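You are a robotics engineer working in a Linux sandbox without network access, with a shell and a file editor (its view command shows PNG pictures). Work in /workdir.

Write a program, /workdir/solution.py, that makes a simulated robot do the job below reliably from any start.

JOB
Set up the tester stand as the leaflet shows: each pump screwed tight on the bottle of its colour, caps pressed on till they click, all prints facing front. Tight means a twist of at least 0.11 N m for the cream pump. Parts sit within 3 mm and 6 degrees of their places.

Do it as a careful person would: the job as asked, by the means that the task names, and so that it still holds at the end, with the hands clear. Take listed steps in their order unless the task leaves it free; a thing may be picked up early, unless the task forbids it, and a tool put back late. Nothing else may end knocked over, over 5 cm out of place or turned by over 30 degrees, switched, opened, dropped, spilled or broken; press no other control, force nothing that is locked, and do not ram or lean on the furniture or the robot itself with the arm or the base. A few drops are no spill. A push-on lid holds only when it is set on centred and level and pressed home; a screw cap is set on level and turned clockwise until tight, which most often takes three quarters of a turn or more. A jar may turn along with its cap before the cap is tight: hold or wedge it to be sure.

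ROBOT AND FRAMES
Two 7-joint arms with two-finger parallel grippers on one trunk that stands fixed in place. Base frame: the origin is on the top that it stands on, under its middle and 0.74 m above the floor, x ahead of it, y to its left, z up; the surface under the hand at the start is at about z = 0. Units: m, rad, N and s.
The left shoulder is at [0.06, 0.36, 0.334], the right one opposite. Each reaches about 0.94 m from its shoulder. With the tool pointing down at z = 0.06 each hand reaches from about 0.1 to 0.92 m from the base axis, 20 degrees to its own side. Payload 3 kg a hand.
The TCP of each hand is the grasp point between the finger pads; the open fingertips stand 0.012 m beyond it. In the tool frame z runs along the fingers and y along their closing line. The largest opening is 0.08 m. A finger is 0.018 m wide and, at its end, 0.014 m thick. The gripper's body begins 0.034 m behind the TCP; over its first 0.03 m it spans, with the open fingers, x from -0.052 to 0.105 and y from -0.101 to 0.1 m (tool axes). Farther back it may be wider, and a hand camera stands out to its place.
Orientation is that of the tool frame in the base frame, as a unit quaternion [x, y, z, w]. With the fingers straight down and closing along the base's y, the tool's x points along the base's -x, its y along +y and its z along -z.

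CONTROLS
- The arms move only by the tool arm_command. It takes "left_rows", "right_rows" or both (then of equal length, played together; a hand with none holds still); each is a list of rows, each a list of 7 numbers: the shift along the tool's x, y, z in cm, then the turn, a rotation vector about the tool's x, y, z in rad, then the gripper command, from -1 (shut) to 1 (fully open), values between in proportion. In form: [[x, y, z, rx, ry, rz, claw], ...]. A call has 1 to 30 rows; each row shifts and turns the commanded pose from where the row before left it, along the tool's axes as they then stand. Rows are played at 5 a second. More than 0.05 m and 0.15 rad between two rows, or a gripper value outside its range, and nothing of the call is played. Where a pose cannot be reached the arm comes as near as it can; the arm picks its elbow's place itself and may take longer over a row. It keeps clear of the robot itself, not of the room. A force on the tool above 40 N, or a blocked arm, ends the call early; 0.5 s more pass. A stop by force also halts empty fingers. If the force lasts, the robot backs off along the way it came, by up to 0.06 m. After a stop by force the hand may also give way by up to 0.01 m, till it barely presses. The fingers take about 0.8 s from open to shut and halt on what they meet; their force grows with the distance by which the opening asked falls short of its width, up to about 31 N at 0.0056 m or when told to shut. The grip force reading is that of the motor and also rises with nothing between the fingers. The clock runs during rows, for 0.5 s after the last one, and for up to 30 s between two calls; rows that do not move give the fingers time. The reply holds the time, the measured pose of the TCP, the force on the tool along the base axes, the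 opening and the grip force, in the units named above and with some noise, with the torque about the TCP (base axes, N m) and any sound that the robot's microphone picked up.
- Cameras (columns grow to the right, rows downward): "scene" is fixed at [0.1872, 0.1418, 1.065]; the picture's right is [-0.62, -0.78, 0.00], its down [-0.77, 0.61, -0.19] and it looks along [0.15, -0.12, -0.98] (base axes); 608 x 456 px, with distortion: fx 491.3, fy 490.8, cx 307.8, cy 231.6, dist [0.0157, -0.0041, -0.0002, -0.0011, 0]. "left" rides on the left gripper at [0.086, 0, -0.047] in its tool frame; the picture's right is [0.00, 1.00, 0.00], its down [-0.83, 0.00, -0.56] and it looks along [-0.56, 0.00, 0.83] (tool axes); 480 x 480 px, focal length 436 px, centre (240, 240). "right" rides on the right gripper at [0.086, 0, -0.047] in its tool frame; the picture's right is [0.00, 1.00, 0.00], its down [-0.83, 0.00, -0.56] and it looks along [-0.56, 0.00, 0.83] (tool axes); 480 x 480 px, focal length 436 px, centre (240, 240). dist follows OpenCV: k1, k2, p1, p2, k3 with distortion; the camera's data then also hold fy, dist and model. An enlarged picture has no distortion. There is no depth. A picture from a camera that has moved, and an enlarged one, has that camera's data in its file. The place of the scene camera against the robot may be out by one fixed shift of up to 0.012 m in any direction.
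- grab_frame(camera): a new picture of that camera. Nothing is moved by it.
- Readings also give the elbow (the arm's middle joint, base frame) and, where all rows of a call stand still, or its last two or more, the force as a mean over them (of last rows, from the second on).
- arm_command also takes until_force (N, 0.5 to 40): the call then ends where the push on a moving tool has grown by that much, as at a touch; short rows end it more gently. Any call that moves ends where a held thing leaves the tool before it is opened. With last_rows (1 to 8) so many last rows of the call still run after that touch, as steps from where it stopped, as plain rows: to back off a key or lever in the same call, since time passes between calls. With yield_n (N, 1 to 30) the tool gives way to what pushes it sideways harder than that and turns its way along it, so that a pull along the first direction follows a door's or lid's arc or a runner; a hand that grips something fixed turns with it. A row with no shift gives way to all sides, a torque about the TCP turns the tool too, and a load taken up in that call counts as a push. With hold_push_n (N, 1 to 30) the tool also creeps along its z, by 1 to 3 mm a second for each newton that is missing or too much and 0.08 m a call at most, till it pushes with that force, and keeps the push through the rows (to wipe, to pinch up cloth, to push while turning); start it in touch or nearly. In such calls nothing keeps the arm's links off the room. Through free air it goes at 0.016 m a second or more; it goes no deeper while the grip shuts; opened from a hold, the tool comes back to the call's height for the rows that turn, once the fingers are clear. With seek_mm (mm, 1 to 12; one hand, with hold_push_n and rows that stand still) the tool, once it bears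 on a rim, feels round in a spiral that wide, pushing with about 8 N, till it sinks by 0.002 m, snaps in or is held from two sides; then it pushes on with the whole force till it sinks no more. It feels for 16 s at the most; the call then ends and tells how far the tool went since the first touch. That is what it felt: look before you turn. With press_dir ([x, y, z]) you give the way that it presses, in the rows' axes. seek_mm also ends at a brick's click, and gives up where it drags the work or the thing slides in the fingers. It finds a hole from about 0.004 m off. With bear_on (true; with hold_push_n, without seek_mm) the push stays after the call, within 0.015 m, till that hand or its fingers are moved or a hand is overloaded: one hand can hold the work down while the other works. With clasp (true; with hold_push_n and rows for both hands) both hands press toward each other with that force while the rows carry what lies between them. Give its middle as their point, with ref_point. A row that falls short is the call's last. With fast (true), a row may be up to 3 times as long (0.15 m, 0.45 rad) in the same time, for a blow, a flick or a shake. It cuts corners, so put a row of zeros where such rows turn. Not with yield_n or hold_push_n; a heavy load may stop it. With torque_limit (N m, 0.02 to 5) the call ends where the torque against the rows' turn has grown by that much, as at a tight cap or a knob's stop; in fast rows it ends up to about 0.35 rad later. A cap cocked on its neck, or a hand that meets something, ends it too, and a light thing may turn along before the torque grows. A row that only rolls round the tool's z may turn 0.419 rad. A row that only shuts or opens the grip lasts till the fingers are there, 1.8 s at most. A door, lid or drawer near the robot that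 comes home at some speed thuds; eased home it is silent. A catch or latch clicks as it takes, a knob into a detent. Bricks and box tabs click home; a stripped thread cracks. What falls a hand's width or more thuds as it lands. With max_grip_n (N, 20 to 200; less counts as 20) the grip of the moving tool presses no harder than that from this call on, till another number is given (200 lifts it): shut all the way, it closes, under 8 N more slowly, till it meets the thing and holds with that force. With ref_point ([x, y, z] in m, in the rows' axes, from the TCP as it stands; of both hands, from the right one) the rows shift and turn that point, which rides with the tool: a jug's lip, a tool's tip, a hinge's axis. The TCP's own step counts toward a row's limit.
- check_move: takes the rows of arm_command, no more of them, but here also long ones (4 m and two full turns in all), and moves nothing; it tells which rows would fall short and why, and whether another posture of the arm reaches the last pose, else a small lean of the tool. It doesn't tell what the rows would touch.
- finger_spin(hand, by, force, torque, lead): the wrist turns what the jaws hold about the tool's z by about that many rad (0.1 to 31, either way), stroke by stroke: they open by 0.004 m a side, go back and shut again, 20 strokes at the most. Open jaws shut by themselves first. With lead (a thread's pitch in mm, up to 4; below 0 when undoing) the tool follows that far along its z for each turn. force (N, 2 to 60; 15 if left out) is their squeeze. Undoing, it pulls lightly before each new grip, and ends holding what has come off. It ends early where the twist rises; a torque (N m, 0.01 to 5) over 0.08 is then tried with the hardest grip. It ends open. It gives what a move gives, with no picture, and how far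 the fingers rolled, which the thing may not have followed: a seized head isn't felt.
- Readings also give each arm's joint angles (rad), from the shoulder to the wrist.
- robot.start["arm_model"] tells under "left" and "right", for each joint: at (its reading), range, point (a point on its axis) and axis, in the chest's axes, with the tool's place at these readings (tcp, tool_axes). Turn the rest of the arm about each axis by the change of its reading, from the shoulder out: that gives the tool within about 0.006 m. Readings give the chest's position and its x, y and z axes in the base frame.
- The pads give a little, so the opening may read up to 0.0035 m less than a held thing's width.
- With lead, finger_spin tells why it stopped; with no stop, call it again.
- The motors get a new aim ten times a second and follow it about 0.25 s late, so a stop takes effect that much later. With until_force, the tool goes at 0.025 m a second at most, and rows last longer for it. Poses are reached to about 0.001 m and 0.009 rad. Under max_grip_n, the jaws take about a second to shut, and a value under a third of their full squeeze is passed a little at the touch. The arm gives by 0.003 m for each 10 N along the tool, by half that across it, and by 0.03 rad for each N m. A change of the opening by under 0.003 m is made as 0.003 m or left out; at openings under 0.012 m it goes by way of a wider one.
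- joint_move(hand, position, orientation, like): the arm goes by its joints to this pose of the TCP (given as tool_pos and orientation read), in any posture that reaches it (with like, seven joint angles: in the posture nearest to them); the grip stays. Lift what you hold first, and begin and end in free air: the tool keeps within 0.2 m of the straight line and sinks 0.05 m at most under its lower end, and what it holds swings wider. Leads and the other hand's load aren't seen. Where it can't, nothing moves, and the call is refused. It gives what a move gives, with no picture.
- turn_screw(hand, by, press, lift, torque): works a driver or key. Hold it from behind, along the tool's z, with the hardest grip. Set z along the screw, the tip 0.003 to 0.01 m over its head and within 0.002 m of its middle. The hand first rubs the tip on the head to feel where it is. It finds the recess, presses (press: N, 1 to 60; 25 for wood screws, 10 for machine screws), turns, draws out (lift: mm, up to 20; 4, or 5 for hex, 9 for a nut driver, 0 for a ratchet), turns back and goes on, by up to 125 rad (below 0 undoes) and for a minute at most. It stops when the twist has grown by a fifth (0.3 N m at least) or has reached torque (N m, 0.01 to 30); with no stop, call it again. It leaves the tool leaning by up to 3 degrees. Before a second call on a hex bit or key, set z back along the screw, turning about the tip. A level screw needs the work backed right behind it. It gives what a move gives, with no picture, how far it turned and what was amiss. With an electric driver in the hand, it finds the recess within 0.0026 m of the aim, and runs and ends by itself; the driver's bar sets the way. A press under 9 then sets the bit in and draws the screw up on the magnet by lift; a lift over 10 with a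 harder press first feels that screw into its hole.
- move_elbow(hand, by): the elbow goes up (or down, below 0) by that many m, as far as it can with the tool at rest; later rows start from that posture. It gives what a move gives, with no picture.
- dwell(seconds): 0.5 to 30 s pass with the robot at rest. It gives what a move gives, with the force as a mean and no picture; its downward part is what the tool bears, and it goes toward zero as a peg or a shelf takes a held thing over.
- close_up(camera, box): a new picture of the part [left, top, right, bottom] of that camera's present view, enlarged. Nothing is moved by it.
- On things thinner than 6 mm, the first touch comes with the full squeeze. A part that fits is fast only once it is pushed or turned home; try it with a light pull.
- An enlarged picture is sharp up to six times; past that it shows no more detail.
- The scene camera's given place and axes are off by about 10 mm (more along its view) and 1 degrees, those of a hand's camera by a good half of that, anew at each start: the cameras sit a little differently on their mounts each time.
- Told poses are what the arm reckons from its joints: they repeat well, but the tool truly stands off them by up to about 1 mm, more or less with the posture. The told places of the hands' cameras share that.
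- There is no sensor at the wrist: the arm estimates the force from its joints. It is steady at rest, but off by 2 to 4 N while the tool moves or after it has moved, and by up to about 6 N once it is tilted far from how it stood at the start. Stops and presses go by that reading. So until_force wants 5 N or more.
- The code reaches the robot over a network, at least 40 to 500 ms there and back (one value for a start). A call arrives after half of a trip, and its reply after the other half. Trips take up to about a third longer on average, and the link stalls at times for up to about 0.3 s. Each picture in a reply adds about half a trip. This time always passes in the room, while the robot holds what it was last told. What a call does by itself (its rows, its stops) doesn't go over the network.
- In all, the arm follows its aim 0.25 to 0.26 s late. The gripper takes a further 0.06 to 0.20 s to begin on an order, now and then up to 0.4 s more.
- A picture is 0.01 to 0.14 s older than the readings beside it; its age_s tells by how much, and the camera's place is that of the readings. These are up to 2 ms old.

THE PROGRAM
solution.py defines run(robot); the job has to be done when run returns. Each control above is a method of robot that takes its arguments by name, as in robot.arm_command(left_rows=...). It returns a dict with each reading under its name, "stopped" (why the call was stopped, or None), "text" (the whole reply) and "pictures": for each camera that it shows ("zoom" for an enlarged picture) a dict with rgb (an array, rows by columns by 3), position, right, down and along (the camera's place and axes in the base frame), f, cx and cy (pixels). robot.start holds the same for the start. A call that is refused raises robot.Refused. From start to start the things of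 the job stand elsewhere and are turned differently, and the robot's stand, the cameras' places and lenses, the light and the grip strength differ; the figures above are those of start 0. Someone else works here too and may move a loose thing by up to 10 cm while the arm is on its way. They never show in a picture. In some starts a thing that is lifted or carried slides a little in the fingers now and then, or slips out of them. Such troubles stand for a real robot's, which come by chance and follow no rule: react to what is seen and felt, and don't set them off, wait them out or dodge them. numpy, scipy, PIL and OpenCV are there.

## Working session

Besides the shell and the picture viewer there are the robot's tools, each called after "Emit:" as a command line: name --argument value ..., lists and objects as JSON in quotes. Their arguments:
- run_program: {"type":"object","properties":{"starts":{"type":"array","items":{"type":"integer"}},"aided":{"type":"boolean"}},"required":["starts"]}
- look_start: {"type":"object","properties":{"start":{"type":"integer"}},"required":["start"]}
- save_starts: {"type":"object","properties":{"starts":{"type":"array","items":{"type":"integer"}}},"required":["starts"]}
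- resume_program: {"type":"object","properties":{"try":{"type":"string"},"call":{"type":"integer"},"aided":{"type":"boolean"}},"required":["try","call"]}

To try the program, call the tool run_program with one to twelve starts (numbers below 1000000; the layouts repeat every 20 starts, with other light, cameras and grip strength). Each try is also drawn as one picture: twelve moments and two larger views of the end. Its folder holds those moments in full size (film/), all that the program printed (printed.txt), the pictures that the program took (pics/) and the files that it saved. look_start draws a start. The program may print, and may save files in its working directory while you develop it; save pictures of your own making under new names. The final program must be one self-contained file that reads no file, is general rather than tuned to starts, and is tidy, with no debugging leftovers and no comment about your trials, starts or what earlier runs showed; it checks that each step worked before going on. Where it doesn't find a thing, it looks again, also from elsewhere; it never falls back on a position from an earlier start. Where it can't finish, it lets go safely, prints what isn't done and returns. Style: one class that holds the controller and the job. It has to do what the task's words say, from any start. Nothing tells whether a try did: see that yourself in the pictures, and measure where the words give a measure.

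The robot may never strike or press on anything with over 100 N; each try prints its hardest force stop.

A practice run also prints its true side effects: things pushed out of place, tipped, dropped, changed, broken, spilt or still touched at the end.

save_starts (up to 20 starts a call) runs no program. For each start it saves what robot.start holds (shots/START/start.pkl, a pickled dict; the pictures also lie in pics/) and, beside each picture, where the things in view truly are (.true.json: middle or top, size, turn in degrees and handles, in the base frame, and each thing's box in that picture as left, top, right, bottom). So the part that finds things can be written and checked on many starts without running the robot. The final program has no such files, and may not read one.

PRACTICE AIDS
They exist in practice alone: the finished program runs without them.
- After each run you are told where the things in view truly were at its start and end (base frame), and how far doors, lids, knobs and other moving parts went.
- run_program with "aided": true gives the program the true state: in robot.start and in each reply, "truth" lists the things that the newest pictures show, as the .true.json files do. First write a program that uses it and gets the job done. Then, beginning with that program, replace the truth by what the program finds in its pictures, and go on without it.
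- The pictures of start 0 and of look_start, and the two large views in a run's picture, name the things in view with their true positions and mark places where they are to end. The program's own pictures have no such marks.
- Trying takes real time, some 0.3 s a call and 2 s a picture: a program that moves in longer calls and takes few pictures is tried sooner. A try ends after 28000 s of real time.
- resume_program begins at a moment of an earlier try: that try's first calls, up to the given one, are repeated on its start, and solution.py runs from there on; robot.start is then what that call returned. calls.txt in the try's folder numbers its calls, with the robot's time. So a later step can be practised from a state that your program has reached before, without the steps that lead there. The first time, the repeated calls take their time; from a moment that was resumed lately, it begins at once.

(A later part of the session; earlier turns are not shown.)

```bash
cd /workdir && cp -r src src_041 && cat src/20_robot.py
```

```text
class Setback(Exception):
    """A step did not work out; it may be tried again."""


class NoWay(Setback):
    """No plan was found; nothing has moved."""


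class TesterStandJob:
    """The controller of both arms and the job."""

    def __init__(self, robot):
        self.robot = robot
        self.readings = robot.start
        self.arms = {hand: self.model_arm(hand) for hand in HANDS}
        self.fixtures = np.vstack([POLE] + [np.column_stack([arm.centres, arm.radii + 0.022])[arm.links == 0]
                                            for arm in self.arms.values()])
        self.mount = {camera: np.eye(4) for camera in (*HANDS, "scene")}
        self.table_colour = {}
        self.random = np.random.default_rng(1)
        self.things = {}
        for kind, colour in (("stand", "slate"), ("room", None), ("leaflet", None), ("rest", "wood"),
                             ("rack", "wood"), ("card", "teal"), ("block", "yellow")):
            self.add_thing(kind, kind, colour)
        for colour in COLOURS:
            self.add_thing(f"{colour} bottle", "bottle", colour)
            self.add_thing(f"{colour} pump", "pump", colour)
        for number in (1, 2, 3):
            self.add_thing(f"cap {number}", "cap", "white")
        self.stand = self.things["stand"]
        self.active, self.clicked = None, False
        self.floor = TALLEST  # the arms keep above it while it is not known where things stand

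    def add_thing(self, name, kind, colour):
        self.things[name] = Record(name=name, kind=kind, colour=colour, shape=SHAPES[kind],
                                   pose=None, last_seen=None, seat=None, stage=0, votes=None)

    # The arms' geometry

    def model_arm(self, hand):
        """An arm's joints at the start, and balls round its links with 15 mm to spare."""
        start = self.robot.start
        model = start["arm_model"][hand]
        chest = shift(*start["chest position"])
        points, axes = apply(chest, np.array(model["point"])), unit(np.array(model["axis"]))
        tool = chest @ frame(model["tcp"], turn_of(np.array(model["tool_axes"]).T))
        shoulder, _, upper, elbow, wrist, _, flange = points
        back, up = unit(axes[4] * (axes[4] @ (elbow - wrist))), -tool[:3, 2]
        bulge = unit(np.cross(up, flange - wrist)) * -np.sign(shoulder[1])
        balls = [(0, shoulder * [1, 1, z], 0.072) for z in (0.25, 0.45, 0.68)]
        balls += [(0, shoulder * [1, 1, 0] - [back_by, 0, -0.01], 0.09) for back_by in (0.015, 0.07)]
        balls += [(1, shoulder + axes[1] * side, 0.07) for side in (-0.06, 0.06)]
        balls += [(2, shoulder + (upper - shoulder) * part, 0.062) for part in (0.3, 0.55, 0.8)]
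        balls += [(3, elbow + axes[3] * side, 0.062) for side in (-0.055, 0.055)]
        balls += [(4, wrist + back * way, 0.062) for way in (0.3, 0.23)]
        balls += [(5, wrist + back * way + bulge * out, 0.045)
                  for way, out in ((0.17, 0.04), (0.115, 0.07), (0.06, 0.08), (0, 0.08))]
        balls += [(6, wrist + bulge * 0.01, 0.058)]
        balls += [(6, flange + up * way, 0.05) for way in (0.1, 0.145)]
        return Record(hand=hand, zero=np.array(model["at"]), limits=np.array(model["range"]),
                      easy_limits=np.array(model["range"]) + [0.12, -0.12],
                      points=points, axes=axes, tool=tool, base=shoulder * [1, 1, 0],
                      links=np.array([ball[0] for ball in balls]),
                      centres=np.array([ball[1] for ball in balls]),
                      radii=np.array([ball[2] for ball in balls]) + 0.015,
                      opening=OPEN, load=None, grasp=None, firm_grasp=None, held_width=0.0, park=None,
                      above=None, origin=None, visited=[], shunned=[], refused=[])

    @staticmethod
    def link_poses(arm, postures):
        """How each link has moved since the start."""
        poses = [np.broadcast_to(np.eye(4), postures.shape[:-1] + (4, 4))]
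        for point, axis, angles in zip(arm.points, arm.axes, np.moveaxis(postures - arm.zero, -1, 0)):
            joint = poses[0].copy()
            joint[..., :3, :3] = about(axis, angles)
            joint[..., :3, 3] = point - joint[..., :3, :3] @ point
            poses.append(poses[-1] @ joint)
        return np.stack(poses, -3)

    def tool_at(self, arm, postures):
        return self.link_poses(arm, postures)[..., 7, :, :] @ arm.tool

    @staticmethod
    def postures_for(arm, pose):
        """The postures that reach a tool pose, for many angles of the last joint."""
        axes, points = arm.axes, arm.points
        last = np.arange(*arm.limits[6], 0.04) - arm.zero[6]
        whole, back = pose[:3, :3] @ arm.tool[:3, :3].T, about(axes[6], -last)
        turn = whole @ back
        offset = turned(whole, points[6] - back @ points[6] - arm.tool[:3, 3]) + pose[:3, 3]
        span = length(turn @ points[4] + offset - points[0])
        fore, upper = points[4] - points[3], points[0] - points[3]
        cosine = (fore @ fore + upper @ upper - span ** 2) / (2 * length(fore) * length(upper))
        shoulder = turned(undone(turn), points[0] - offset) - points[4]
        middle, found = arm.limits.mean(1), []
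        for elbow_sign, wrist_sign in product((1, -1), repeat=2):
            bend = angle_about(axes[3], fore, upper) + elbow_sign * np.arccos(np.clip(cosine, -1, 1))
            elbow = about(axes[3], bend)
            *wrist, exists = two_angles(axes[4], axes[5], shoulder,
                                        turned(undone(elbow), upper) - fore, wrist_sign)
            rest = turn @ undone(elbow @ about(axes[4], wrist[0]) @ about(axes[5], wrist[1]))
            for sign in (1, -1):
                *swing, _ = two_angles(axes[0], axes[1], axes[2], rest @ axes[2], sign)
                twist = undone(about(axes[0], swing[0]) @ about(axes[1], swing[1])) @ rest
                angles = [*swing, angle_about(axes[2], axes[1], twist @ axes[1]), bend, *wrist, last]
                postures = (np.stack(angles, -1) + arm.zero - middle + np.pi) % (2 * np.pi) - np.pi + middle
                inside = (postures > arm.limits[:, 0] + 0.115) & (postures < arm.limits[:, 1] - 0.115)
                found.append(postures[exists & (abs(cosine) < 0.985) & inside.all(1)])
        return np.concatenate(found)

    @staticmethod
    def hand_balls(opening, load=None, grasp=None):
        """Balls round the fingers, the hand and its load, in the tool frame."""
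        half = opening / MM / 2
        parts = [grid(xs, (-half - out, half + out), zs, radius) for xs, out, zs, radius in FINGER] + [HAND]
        for low, high in load.shape.boxes / MM if load else ():
            radius = max(6, min(high - low) / 2)
            balls = grid(*(np.linspace(a + radius * 0.7, b - radius * 0.7, int((b - a) / radius / 2.5) + 2)
                           for a, b in zip(low, high)), radius)
            balls[:, :2] *= 0.6 if load.shape.round else 1
            parts.append(np.column_stack([apply(inverse(grasp), balls[:, :3]), balls[:, 3]]))
        return np.concatenate(parts)

    def arm_balls(self, arm, postures, carried):
        """Centres and radii of an arm's balls and of those that its tool carries."""
        links = self.link_poses(arm, postures)
        own = links[..., arm.links, :, :]
        centres = np.concatenate([turned(own[..., :3, :3], arm.centres) + own[..., :3, 3],
                                  apply(links[..., 7, :, :] @ arm.tool, carried[:, :3])], -2)
        return centres, np.append(arm.radii, carried[:, 3])

    def carried_by(self, arm):
        return self.hand_balls(self.width(arm), arm.load, arm.grasp)

    def other(self, arm):
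        return self.arms[HANDS[1 - HANDS.index(arm.hand)]]

    # Clearance

    def room_gaps(self, centres, radii, skip=(), floor=-1.0, within=0.06):
        """How far each ball stays off the things and above a floor; at most within."""
        points = centres.reshape(-1, 3)
        radii = np.broadcast_to(radii, centres.shape[:-1]).ravel()
        gaps = np.minimum(points[:, 2] - radii - floor, within)
        held = [arm.load for arm in self.arms.values()]
        for thing in self.things.values():
            if thing.pose is None or any(thing is spared for spared in (*skip, *held)):
                continue
            local, boxes = (points - thing.pose[:3, 3]) @ thing.pose[:3, :3], thing.shape.boxes
            if thing.shape.round:
                local = np.column_stack([length(local[:, :2]), 0 * radii, local[:, 2]])
            outside = np.maximum(boxes[:, 0].min(0) - local, local - boxes[:, 1].max(0)).max(1)
            near = np.flatnonzero(outside - radii < within)
            local = local[near, None]
            apart = length(np.maximum(np.maximum(boxes[:, 0] - local, local - boxes[:, 1]), 0))
            gaps[near] = np.minimum(gaps[near], apart.min(1, initial=1) - radii[near])
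        return gaps.reshape(centres.shape[:-1])

    def hand_gaps(self, poses, carried, skip=()):
        """The least gaps of the hand in some poses: to the room, and to the zone round the
        robot's fixed parts in which the arm tends to hold back."""
        centres = apply(poses, carried[:, :3])
        apart = (cdist(centres.reshape(-1, 3), self.fixtures[:, :3]) - self.fixtures[:, 3]).min(1)
        return (self.room_gaps(centres, carried[:, 3], skip, self.floor).min(),
                (apart.reshape(len(poses), -1) - carried[:, 3]).min())

    def clearance(self, arm, postures, carried, skip=(), partner=None):
        """The least gap of each posture to the room and the robot. partner is the other
        arm's posture, if not its present one."""
        other = self.other(arm)
        centres, radii = self.arm_balls(arm, postures, carried)
        links = np.append(arm.links, np.full(len(carried), 7))
        moving, outer, inner = links >= 2, links >= 5, links <= 2
        moved = centres[:, moving]
        gaps = self.room_gaps(moved, radii[moving], skip, self.floor).min(1)
        fixed, sizes = self.arm_balls(other, self.posture(other) if partner is None else partner,
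                                      self.carried_by(other))
        fixed = np.vstack([fixed, POLE[:, :3], self.robot.start["pictures"]["scene"]["position"]])
        sizes = np.concatenate([sizes + 0.007, POLE[:, 3], [0.06]])
        points = moved.reshape(-1, 3)
        near = (np.maximum(points.min(0) - fixed, fixed - points.max(0)).max(1) - sizes) < 0.13
        apart = (cdist(points, fixed[near]) - sizes[near]).min(1, initial=1)
        gaps = np.minimum(gaps, (apart.reshape(len(postures), -1) - radii[moving]).min(1))
        for first, second, spare in ((outer, inner, 0.01), (links == 7, (links == 4) | (links == 3), 0.0)):
            apart = length(centres[:, first, None] - centres[:, None, second])
            gaps = np.minimum(gaps, (apart - radii[first, None] - radii[second]).min((1, 2)) + spare)
        return gaps

    # Readings and plain moves

    def call(self, control, **arguments):
        """Calls the robot, and keeps track of what the hands hold."""
        reply = getattr(self.robot, control)(**arguments)
        if "left_tool_pos" in reply:
            self.readings = reply
        self.clicked |= "snap" in (reply.get("heard") or "")
        for arm in self.arms.values():
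            if arm.load:
                thing = arm.load
                thing.pose = self.tool(arm) @ inverse(arm.grasp)
                if "left the tool" in (reply.get("stopped") or "") or self.width(arm) < 0.9 * arm.held_width - 0.002:
                    arm.load = None
                    self.lose(thing)
                    raise Setback(f"the {thing.name} slipped out of the fingers")
        if "passed its limit" in (reply.get("stopped") or ""):
            raise Setback("a hand met something hard")
        return reply

    def lose(self, thing):
        """Forgets a thing's pose, but not where to look for it."""
        if thing.pose is not None:
            thing.last_seen = self.middle(thing) * [1, 1, 0]
        thing.pose, thing.stage = None, 0

    def tool(self, arm):
        return frame(self.readings[f"{arm.hand}_tool_pos"],
                     Rotation.from_quat(self.readings[f"{arm.hand}_orientation"]).as_rotvec())

    def posture(self, arm):
        return np.array(self.readings[f"{arm.hand}_joint angles"])

    def width(self, arm):
        return self.readings[f"{arm.hand}_gripper_width"]

    def play(self, arm, steps, **options):
        """Plays rows of a shift (m) and a turn, in the tool's axes."""
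        claw = float(np.clip(2 * arm.opening / OPEN - 1, -1, 1))
        rows = [[*map(float, np.multiply(step, [100] * 3 + [1] * 3)), claw] for step in steps]
        for first in range(0, len(rows), 30):
            reply = self.call("arm_command", **{f"{arm.hand}_rows": rows[first:first + 30]}, **options)
            if reply["stopped"]:
                break
        return reply

    def steps_to(self, arm, pose, stride):
        start = self.tool(arm)
        way, turn = pose[:3, 3] - start[:3, 3], turn_of(inverse(start) @ pose)
        count = int(max(length(way) / stride, length(turn) / 0.12)) + 1
        return [np.append(way @ (start @ spin(*turn * index / count))[:3, :3], turn) / count
                for index in range(count)]

    def glide(self, arm, pose, stride=0.01, touch=None):
        """Moves the tool in a straight line; with touch, till it meets that force.
        Tells whether it was stopped."""
        options = {"until_force": touch} if touch else {}
        return bool(self.play(arm, self.steps_to(arm, pose, stride) + [np.zeros(6)], **options)["stopped"])

    def blocked(self, arm, pose, force=7):
        """Moves slowly to a pose, and tells whether something is in the way. The force is only
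        an estimate, so a stop counts once it comes twice at the same place."""
        for tries in range(6):
            before = self.tool(arm)
            if not self.glide(arm, pose, 0.005, touch=force):
                return False
            if tries and length((self.tool(arm) - before)[:3, 3]) < 0.003:
                break
        return True

    def approach(self, arm, pose, thing=None):
        """Moves slowly to a pose. If something is in the way, the thing there has to be looked for afresh."""
        start = self.posture(arm)
        if self.blocked(arm, pose):
            arm.shunned.append(start)
            if thing:
                self.lose(thing)
            raise Setback(f"the {arm.hand} hand met something on its way down")

    def settle(self, arm, pose, point=np.zeros(3)):
        """Moves to a pose close by, till a point of the tool frame is right where it belongs."""
        for tries in range(4):
            miss = length(apply(pose, point[None]) - apply(self.tool(arm), point[None]))[0]
            if miss < (0.0006 if tries < 3 else 0.003):
                return
            self.glide(arm, pose)
        arm.shunned.append(self.posture(arm))
        raise Setback(f"the {arm.hand} arm falls {miss / MM:.0f} mm short of its aim")

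    def set_fingers(self, arm, opening):
        arm.opening = opening
        self.play(arm, [np.zeros(6)])

    def rise(self, arm, height):
        self.glide(arm, shift(z=height) @ self.tool(arm))

    # Planning

    def strain(self, arm, postures):
        """How awkward postures are: near their limits, twisted, leaning far back, far from the
        present one, or like one that led to trouble."""
        room = np.minimum(postures - arm.limits[:, 0], arm.limits[:, 1] - postures)
        return (1.5 * np.exp(-room / 0.15).sum(-1) + 0.25 * postures[:, 2] ** 2 + 0.15 * postures[:, 4] ** 2
                + 5 * np.maximum(-1.15 - postures[:, 1], 0) + 0.15 * abs(postures - self.posture(arm)) @ [1, 1, 1, 1, 1, 1, 0.4]
                + sum(4 * np.exp(-length(postures - other) ** 2) for other in arm.shunned))

    @staticmethod
    def leeway(arm):
        """How much of its safety margins an arm may give up to go on with a part that it holds."""
        return 0.004 if arm.load else 0.0

    def best_posture(self, arm, poses, carried, skip=(), partner=None, extra=None):
        """The least awkward posture at the first pose from which the arm follows the others
        clear of everything, as (cost, posture). extra adds to the cost of postures."""
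        tracks = []
        for pose in poses:
            postures = self.postures_for(arm, pose)
            if not len(postures):
                return None
            if tracks:
                apart = cdist(tracks[-1], postures)
                keep = apart.min(1) < 0.65
                tracks = [track[keep] for track in tracks]
                postures = postures[apart.argmin(1)[keep]]
            tracks.append(postures)
        costs = np.mean([self.strain(arm, track) for track in tracks], 0) + (extra(tracks[0]) if extra else 0)
        costs += 4 * np.maximum(length(np.diff(tracks, axis=0)) - 0.2, 0).sum(0)
        order = np.argsort(costs)
        for batch in (order[:16:2], order[16::4][:24]):
            if not len(batch):
                break
            gaps = self.clearance(arm, tracks[0][batch], carried, skip, partner)
            fits = gaps > 0.008 - self.leeway(arm)
            total = costs[batch] + 30 * np.maximum(0.03 - gaps, 0)
            for track in tracks[1:]:
                gaps = self.clearance(arm, track[batch], self.hand_balls(OPEN)[-5:-1], skip, partner)
                fits &= gaps > 0.002 - self.leeway(arm)
                total += 30 * np.maximum(0.02 - gaps, 0)
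            if fits.any():
                best = np.where(fits, total, np.inf).argmin()
                return total[best], tracks[0][batch[best]]
        return None

    def passable(self, arm, ends, margin):
        """A test for postures on a route: they keep a margin, which tapers to what the route's
        ends have, and hold a bottle about as upright as those do."""
        carried = self.carried_by(arm)
        margins = self.clearance(arm, ends, carried)

        def lean(postures):
            bottle = arm.load and arm.load.kind == "bottle"
            return (self.tool_at(arm, postures) @ inverse(arm.grasp))[:, 2, 2] if bottle else np.ones(len(postures))

        def test(postures):
            need = np.minimum(margin, (margins + 3 * margin * abs(postures[:, None] - ends) @ LEVERS).min(1))
            return (self.clearance(arm, postures, carried) > need - 0.003) & (lean(postures) > lean(ends).min() - 0.25)

        return test

    @staticmethod
    def advance(arm, start, goal, passable):
        """The posture up to which a move by the joints gets on its way to the goal."""
        line = np.linspace(start, goal, int(abs(goal - start) @ LEVERS / 0.03) + 3)
        for first in range(1, len(line), 12):
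            blocked = np.flatnonzero(~passable(line[first:first + 12]))
            if len(blocked):
                goal = line[max(0, first + blocked[0] - 3)]
                break
        legs = np.array([(start, goal), (goal, start)])
        return start if any(length(legs - leg).max(1).min() < 0.4 for leg in arm.refused) else goal

    def waypoints(self, arm, start, goal, scatter):
        """Postures to steer for between two others: likely ones, then scattered ones. These do
        not lean far back, as the robot would then pick another place for the elbow."""
        found = arm.visited[-12:]
        for end in (start, goal):
            pose = self.tool_at(arm, end)
            inward = unit((arm.base - pose[:3, 3]) * [1, 1, 0])
            for up, back in ((0.07, 0), (0.16, 0), (0.1, 0.12), (0.1, -0.12), (0.28, 0)):
                postures = self.postures_for(arm, shift(*up * UP + back * inward) @ pose)
                if len(postures):
                    found.append(postures[length(postures - end).argmin()])
        for blend in np.linspace(start, goal, 5):
            for shoulder, elbow in ((-0.3, 2.2), (-0.7, 2.4), (-1.2, 2.3), (0.0, 1.7)):
                found.append([blend[0] + blend[2], shoulder, 0, elbow, 0, np.pi - elbow - shoulder, blend[6]])
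        found = np.array(sorted(found, key=lambda posture: length(posture - start) + length(posture - goal)))
        strays = found[self.random.integers(len(found), size=scatter)] + self.random.normal(0, 0.6, (scatter, 7))
        strays[:, 1] = np.clip(strays[:, 1], -0.85, 1.1)
        return np.clip(np.vstack([goal, found, strays]), *arm.easy_limits.T)

    def way_out(self, arm, end, passable):
        """Branches of short moves that lead from a route's end toward more room."""
        branches = [[end]]
        for _ in range(6):
            tip = branches[-1][-1]
            near = np.clip(tip + self.random.normal(0, 0.04 / LEVERS, (40, 7)), *arm.easy_limits.T)
            gaps = self.clearance(arm, np.vstack([tip, near]), self.carried_by(arm))
            best = near[gaps[1:].argmax()]
            if gaps[0] < min(0.04, gaps.max()) and self.advance(arm, tip, best, passable) is best:
                branches.append(branches[-1] + [best])
            if gaps[0] > 0.04:
                break
        return branches

    def effort(self, arm, path):
        """The length of a path of postures; a load counts for more the higher it is carried."""
        postures = np.linspace(path[:-1], path[1:], 7, axis=1).reshape(-1, 7)
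        places = self.tool_at(arm, postures)[:, :3, 3]
        risk = bool(arm.load) * (1 + np.maximum(places[1:, 2] - places[[0, -1], 2].max(), 0) / 0.05)
        return length(np.diff(places, axis=0)) @ risk + 0.3 * (abs(np.diff(path, axis=0)) @ LEVERS + 0.1).sum()

    def shortened(self, arm, path, passable):
        """A path without the corners that it does not need; with a load, the others are drawn in."""
        path = list(path)
        for turn in range(25 if arm.load else 1):
            index = 1
            while index < len(path) - 1:
                before, corner, after = path[index - 1:index + 2]
                nearer = corner + self.random.random((8, 7)) ** 3 * ((before + after) / 2 - corner)
                nearer = np.clip(nearer + self.random.normal(0, 0.02 / LEVERS, (8, 7)), *arm.easy_limits.T)
                options = [[before, after]] + [[before, other, after] for other in (nearer if turn else ())]
                efforts = [self.effort(arm, option) for option in (*options, [before, corner, after])]
                for option in (options[k] for k in np.argsort(efforts)[:4] if efforts[k] < efforts[-1]):
                    if all(self.advance(arm, *leg, passable) is leg[1] for leg in zip(option, option[1:])):
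                        path[index - 1:index + 2] = option
                        break
                index += path[index] is not after
        return path

    def route(self, arm, goal):
        """Postures that lead to the goal clear of everything. Two trees of moves grow from its
        ends till they meet; with a load, the best of a few such meetings is taken."""
        start, paths = self.posture(arm), []
        for margin, scatter in ((0.025, 80), (0.014, 200), (0.008, 500)):
            passable = self.passable(arm, np.array([start, goal]), margin)
            if self.advance(arm, start, goal, passable) is goal:
                return [goal]
            trees = [self.way_out(arm, end, passable) for end in (start, goal)]
            for count, target in enumerate(self.waypoints(arm, start, goal, scatter)):
                branches = {}
                for side in (count % 2, 1 - count % 2):
                    nearest = min(trees[side], key=lambda branch: abs(branch[-1] - target) @ LEVERS)
                    aim, target = target, self.advance(arm, nearest[-1], target, passable)
                    branches[side] = nearest + [target]
                    if length(target - nearest[-1]) > 0.1:
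                        trees[side].append(branches[side])
                if target is aim:
                    paths.append(self.shortened(arm, branches[0][:-1] + branches[1][::-1], passable))
                    if not arm.load or len(paths) % 3 == 0:
                        break
            best = min(paths, key=partial(self.effort, arm), default=None)
            if best and (not arm.load or margin < 0.02 or self.effort(arm, best) < 1 + self.effort(arm, [start, goal])):
                return best[1:]
        arm.shunned.append(goal)
        raise NoWay(f"the {arm.hand} arm finds no clear way")

    def swing(self, arm, goal, depth=0):
        """One leg of a route, in pieces that stay near a straight line; tells whether the robot
        took it as asked. With a load, a piece that it refuses may still pass in halves."""
        start = self.posture(arm)
        poses = self.tool_at(arm, np.linspace(start, goal, 9))
        places = poses[:, :3, 3]
        if depth > 2 or (length(places - np.linspace(places[0], places[-1], 9)).max() < 0.15
                         and places[:, 2].min() > min(places[[0, -1], 2]) - 0.035):
            try:
                reply = self.call("joint_move", hand=arm.hand, position=places[-1].tolist(),
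                                  orientation=Rotation.from_matrix(poses[-1, :3, :3]).as_quat().tolist(),
                                  like=goal.tolist())
                if reply["stopped"]:
                    arm.refused.append(np.array([start, goal]))
                    raise Setback(f"the {arm.hand} arm was stopped on its way: {reply['stopped']}")
                asked, reached = self.arm_balls(arm, np.array([goal, self.posture(arm)]), HAND)[0]
                return length(asked - reached).max() < 0.05
            except self.robot.Refused:
                if depth > 2 or not arm.load:
                    return False
        return self.swing(arm, (start + goal) / 2, depth + 1) and self.swing(arm, goal, depth + 1)

    def travel(self, arm, goal):
        """Brings an arm to a posture, by another route where a leg is refused."""
        for _ in range(4):
            for posture in self.route(arm, goal) if abs(goal - self.posture(arm)).max() > 0.02 else ():
                arm.above = None
                arm.visited.append(self.posture(arm))
                if not self.swing(arm, posture):
                    arm.refused.append(np.array([self.posture(arm), posture]))
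                    break
            else:
                arm.above = self.tool(arm)
                return
        arm.shunned.append(goal)
        raise NoWay(f"the {arm.hand} arm's moves are refused")

    def parking(self, arm):
        """A posture out of the other arm's way: swung out to its own side, or else folded."""
        if arm.park is None:
            bends = [(swing, -0.55, 2.4) for swing in (-1.6, -2.0, -1.2)]
            bends += [(swing, -1.15, 2.35) for swing in (0, 0.3, -1.6, -0.8)]
            postures = np.array([(swing, shoulder, 0, elbow, 0, np.pi - elbow - shoulder, 0)
                                 for swing, shoulder, elbow in bends])
            gaps = self.clearance(arm, postures, self.hand_balls(OPEN), partner=postures[0])
            arm.park = postures[np.minimum(gaps, 0.045).argmax()]
        return arm.park

    def take_turn(self, arm, posture):
        """Gets the other arm out of the way and brings this one to a posture."""
        other, self.active = self.other(arm), arm
        if not other.load and abs(self.parking(other) - self.posture(other)).max() > 0.15:
            self.travel(other, self.parking(other))
        self.travel(arm, posture)
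```

```bash
cd /workdir && sed -n 1,25p src/10_head.py && sed -n 130,170p src/10_head.py && sed -n 198,297p src/10_head.py
```

```text
"""Sets up the hand-cream tester stand in the order of its leaflet.

Every part is found in the hand cameras by fitting a model of its shape, and is
measured again in the fingers before it is set in. Poses are 4 x 4 matrices in
the base frame. A part's own frame has its origin under its middle, z up and
its print toward -y; the stand's frame has y toward the wall.
"""
from contextlib import contextmanager, suppress
from functools import cache, partial
from itertools import product
from types import SimpleNamespace as Record

import cv2
import numpy as np
from scipy.ndimage import gaussian_filter1d
from scipy.spatial.distance import cdist
from scipy.spatial.transform import Rotation

HANDS = ("left", "right")
COLOURS = ("green", "pink", "orange")  # from the left, as the leaflet shows them
MM = 0.001
DEGREE = np.pi / 180
X, Y, UP = np.eye(3)


        rows += [(start + (end - start) * part, unit(end - start), facing) for part in parts]
    return np.array(rows)


def shape(hulls, boxes, lines=(), rests=(UP,), turns=1, shades=(), patches=None, twins=()):
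    """A part's model: convex pieces for its outline, boxes for clearance and hiding, lines that
    show on it, the sides it can have up, how many yaws to try, boxes for what stands on it, the
    pieces that show its colour, if not all do, and the axes of half turns that leave it alike."""
    points = np.concatenate(patches or hulls or boxes)
    extent, centre = np.ptp(points, axis=0), np.mean(boxes[0], 0)
    return Record(hulls=hulls, boxes=np.array(boxes), rests=rests, turns=turns,
                  shades=np.reshape(shades, (-1, 2, 3)), patches=patches or hulls,
                  round=turns == 1 and bool(hulls),
                  lines=np.concatenate(lines) if lines else np.zeros((0, 3, 3)),
                  corners=np.array([corner for part in boxes for corner in product(*part.T)]),
                  twins=[np.eye(4)] + [frame(centre, np.pi * axis) @ shift(*-centre) for axis in twins],
                  middle=points.min(0) + extent / 2, size=length(extent), area=np.prod(np.sort(extent)[1:]))


def resting(model, up):
    """The pose in which a part has one side up, with its middle over the table's origin."""
    pose = frame(turn=Rotation.align_vectors([UP], [up])[0].as_rotvec())
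    x, y, _ = apply(pose, model.middle[None])[0]
    return shift(-x, -y, -apply(pose, model.corners)[:, 2].min()) @ pose


def stand_shape():
    wells = [(x, 0, 24.5, 18.5, 27.6, 21.6, 36) for x in (-85, 0, 85)]
    wells += [(0, -54, 62, 12, 64.6, 14.6, 20), (0, 60, 102, 3.8, 106.6, 8.4, 34)]
    plate = box(135, 75, 0, 12)
    hulls, boxes, lines = [rounded(plate, 2)], [plate, box(158, 12, 0, 8)], []
    for x, y, in_x, in_y, out_x, out_y, top in wells:
        outer = box(out_x, out_y, 12, top, x, y)
        hulls.append(rounded(outer, 0))
        lines += [strokes(rim(outer), UP), strokes(rim(box(in_x, in_y, 12, top, x, y)), UP)]
        for side in (-1, 1):
            boxes.append(box((out_x - in_x) / 2, out_y, 0, top, x + side * (out_x + in_x) / 2, y))
            boxes.append(box(out_x, (out_y - in_y) / 2, 0, top, x, y + side * (out_y + in_y) / 2))
    return shape(hulls, boxes, lines, turns=9)




def pointing(yaw, pitch=0.0):
    """The tool pointing down, its camera toward yaw + 180 degrees; a pitch above 0
    swings the fingers away from the camera's side."""
    return spin(z=yaw) @ spin(y=np.pi - pitch)


def tip_depth(lean):
    """How far a fingertip's lowest edge lies under the TCP when the hand leans."""
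    return 0.012 * np.cos(lean) + 0.009 * np.sin(lean)


def touching(yaw, pitch):
    """The tool pose that puts the lowest edge of the shut fingers on the origin."""
    return pointing(yaw, pitch) @ shift(-0.007 * np.sign(pitch), 0, -tip_depth(0))


ROOM = [box(303, 115, 119, 142, y=318),  # the leaflet's shelf, two walls and a shelving unit
        box(1500, 50, 0, 1500, y=470), box(50, 1500, 0, 1500, x=-1130), box(200, 800, 0, 1500, -940, -1330)]
RACK = [box(90, 35, 0, 8), box(84, 22, 66, 74), box(4, 22, 8, 66, -80), box(4, 22, 8, 66, 80)]
REST = [box(110, 30, 0, 8), box(106.6, 8.4, 8, 32)]
PUMP = [drum(14, 0, 16, 0.5), drum(10, 16, 24, 1), drum(7.4, 24, 40, 1.3)]
SHAPES = {
    "stand": stand_shape(),
    "room": shape([], ROOM),
    "leaflet": shape([], [box(258, 6, 0, 315)]),
    "rest": shape([rounded(part, 0.5) for part in REST], REST, turns=9, shades=[box(100, 2, 32, 188)]),
    "rack": shape([rounded(part, 1) for part in RACK], RACK, turns=9, shades=[box(69, 14, 74, 114)]),
    "bottle": shape([rounded(box(21.9, 15.9, -0.3, 82.2), 5.2), np.vstack([drum(9.8, 82, 92), circle(9, 95)])],
                    [box(22, 16, 0, 82), box(10, 10, 82, 95)],
                    [strokes(circle(7.5, 95, 24), UP)], (UP, Y, X), 7, twins=[UP]),
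    "pump": shape(PUMP + [drum(1.9, -60.5, 0), np.vstack([drum(4, -10, 0), circle(1.9, -16)])],
                  [box(14, 14, 0, 16), box(10, 10, 16, 24), box(7.5, 7.5, 24, 40), box(2, 2, -60, 0)],
                  rests=(X, unit(X - 0.29 * UP)), patches=PUMP),
    "cap": shape([drum(13.5, 0, 29, 1.3)], [box(13.5, 13.5, 0, 29)], rests=(UP, X), twins=[Y],
                 patches=[np.vstack([drum(13.5, 0, 5), drum(13.5, 24, 29, 1.3)])]),
    "block": shape([rounded(box(60, 10, 0, 26), 1)], [box(60, 10, 0, 26)], rests=(UP, Y, X), turns=11,
                   twins=[UP, Y, X]),
    "card": shape([rounded(box(100, 2, 0, 180), 0)], [box(100, 2, 0, 180)], rests=(), turns=2, twins=[UP]),
}
HOLDERS = {"pump": ("rack", [shift(x, 0, 0.074) for x in (-0.055, 0, 0.055)]),
           "card": ("rest", [shift(z=0.008)])}
# What tells a part from its twins: points on its print or its opening, and the way they face.
MARKS = {"bottle": (grid(range(-14, 15, 4), [-16], range(34, 70, 4))[:, :3], -Y),
         "cap": (np.vstack([circle(11.8, 0), circle(6, 0)]), -UP),
         "block": (grid(range(-46, 47), [-10], (7, 8.5, 10, 14, 15.5, 17))[:, :3], -Y),
         "card": (grid(range(-90, 91, 10), [-2], range(124, 176, 10))[:, :3], -Y)}
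LOOSE = (0.03, 0.03, 1e-6, 1e-6, 1e-6, 0.5)  # how far a fit may shift and turn a standing thing
ASKEW = (0.01, 0.01, 0.008, 0.15, 0.15, 0.15)
NEAR = (0.005, 0.005, 1e-6, 1e-6, 1e-6, 0.1)
LEVEL = (0.002, 0.002, 1e-6, 1e-6, 1e-6, 1e-6)
LEANING = (0.001, 0.0003, 1e-6, 0.02, 1e-6, 0.002)
EDGE_ERROR = 0.0003  # how far glints may move all edges of a thing in or out
MOUNT_ERROR, ARM_ERROR = np.repeat([0.007, 0.007], 3), np.repeat([0.0005, 0.001], 3)

# The hand without its fingers, as balls in the tool frame.
HAND = np.concatenate([
    grid((-9, 9), range(-95, 96, 10), [-43], 9), grid((-9, 9), range(-92, 93, 13), [-60], 12),
    grid([0], range(-80, 81, 20), [-88], 25), grid([-38], (-5, 5), (-57, -70), 16),
    grid([60], [0], [-85], 20), grid([0], [0], (-135, -175), 50),
    grid([0], (-78, 72), [-135], 28), grid([92], [0], [-64], 32)])
# A finger's balls: their x, how far they lie outside its pad, their z and their radius.
FINGER = (((-7, 7), 2, [10], 2), ((-7, 7), 12, [10], 2), ((-3, 3), 6, (6, -2), 6), ([0], 9.5, [-12], 9.5),
          ([0], 14, [-25], 13))
POLE = np.concatenate([
    grid((-90, -55, -20, 15, 47), [0], [105], 37), grid([0], [0], (20, 55), 57),
    np.linspace((-0.008, 0, 0.1, 0.04), (-0.19, 0, 1.0, 0.04), 18)])
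LEVERS = np.array([0.6, 0.6, 0.4, 0.5, 0.25, 0.3, 0.15])  # how far each joint moves the arm, m per rad
CAMERA_PLACE, CAMERA_PITCH = np.array([0.086, 0, -0.047]), 34 * DEGREE
OPEN, ROUND_COLLAR = 0.08, 0.044  # openings of the fingers


def handling(grips, pitches, clear, hover, rim, spare, rests_at=0, aim=0, ahead=0):
    """How a kind of part is handled (mm, degrees): its grips as (x, height, yaw), how the hand
    may lean, how far it must be lifted, the height over its seat at which it is last measured,
    how far it sinks past the last rim, how far each finger opens there, how far over its seat it
    first comes to rest, how far down it is felt for that, and how far beyond the TCP leaning
    fingers cross its axis."""
    return Record(grips=grips, pitches=pitches, clear=clear * MM, hover=hover * MM, rim=rim * MM,
                  spare=spare * MM, rests_at=rests_at * MM, aim=aim * MM, ahead=ahead * MM)


HANDLING = {
    "bottle": handling([(0, 72, yaw) for yaw in (0, 90, 180, 270)], (0, 15, 30, 45, 60), 55, 30, 24, 5),
    "pump": handling([(0, 14.5, 0)], (0, 15, 20, 25, 35, 45), 90, 80, 5, 7, rests_at=8, aim=6, ahead=9),
    "cap": handling([(0, 20, 0)], (0, 15, 22, 30, 45, 53), 50, 30, 5, 17, rests_at=1.8, aim=1.4),
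    "block": handling([(*grip, yaw) for grip in ((-42.5, 26), (42.5, 26), (0, 26), (0, 16)) for yaw in (0, 180)],
                      (0, 15, 30, 45), 50, 14, 6, 3),
    "card": handling([(x, 170, yaw) for x in (0, -30, 30, -55, 55, -80, 80) for yaw in (0, 180)],
                     (0, 15), 55, 30, 24, 1.7, aim=-8),
}
HIGH, TALLEST = 0.135, 0.19  # heights that clear all on the table but the card, and the card too
IN_HAND = (0.004, 0.001, 0.004, 0.004, 0.08, 0.004)  # how a held part may slide, in the tool's axes
# The finished bottles leave the hand no room over the price slot, so the block goes in
# leaning on its front edge and tips back when it is let go.
BLOCK_LEAN = shift(y=-0.0082) @ spin(x=20 * DEGREE) @ shift(y=0.01)
PITCH_OF_THREAD, TWIST, STROKE = 3.0, 0.18, 2.3  # mm, N m, rad
STRAIGHT = partial(raised, UP, 0)
TRIES = 16
```

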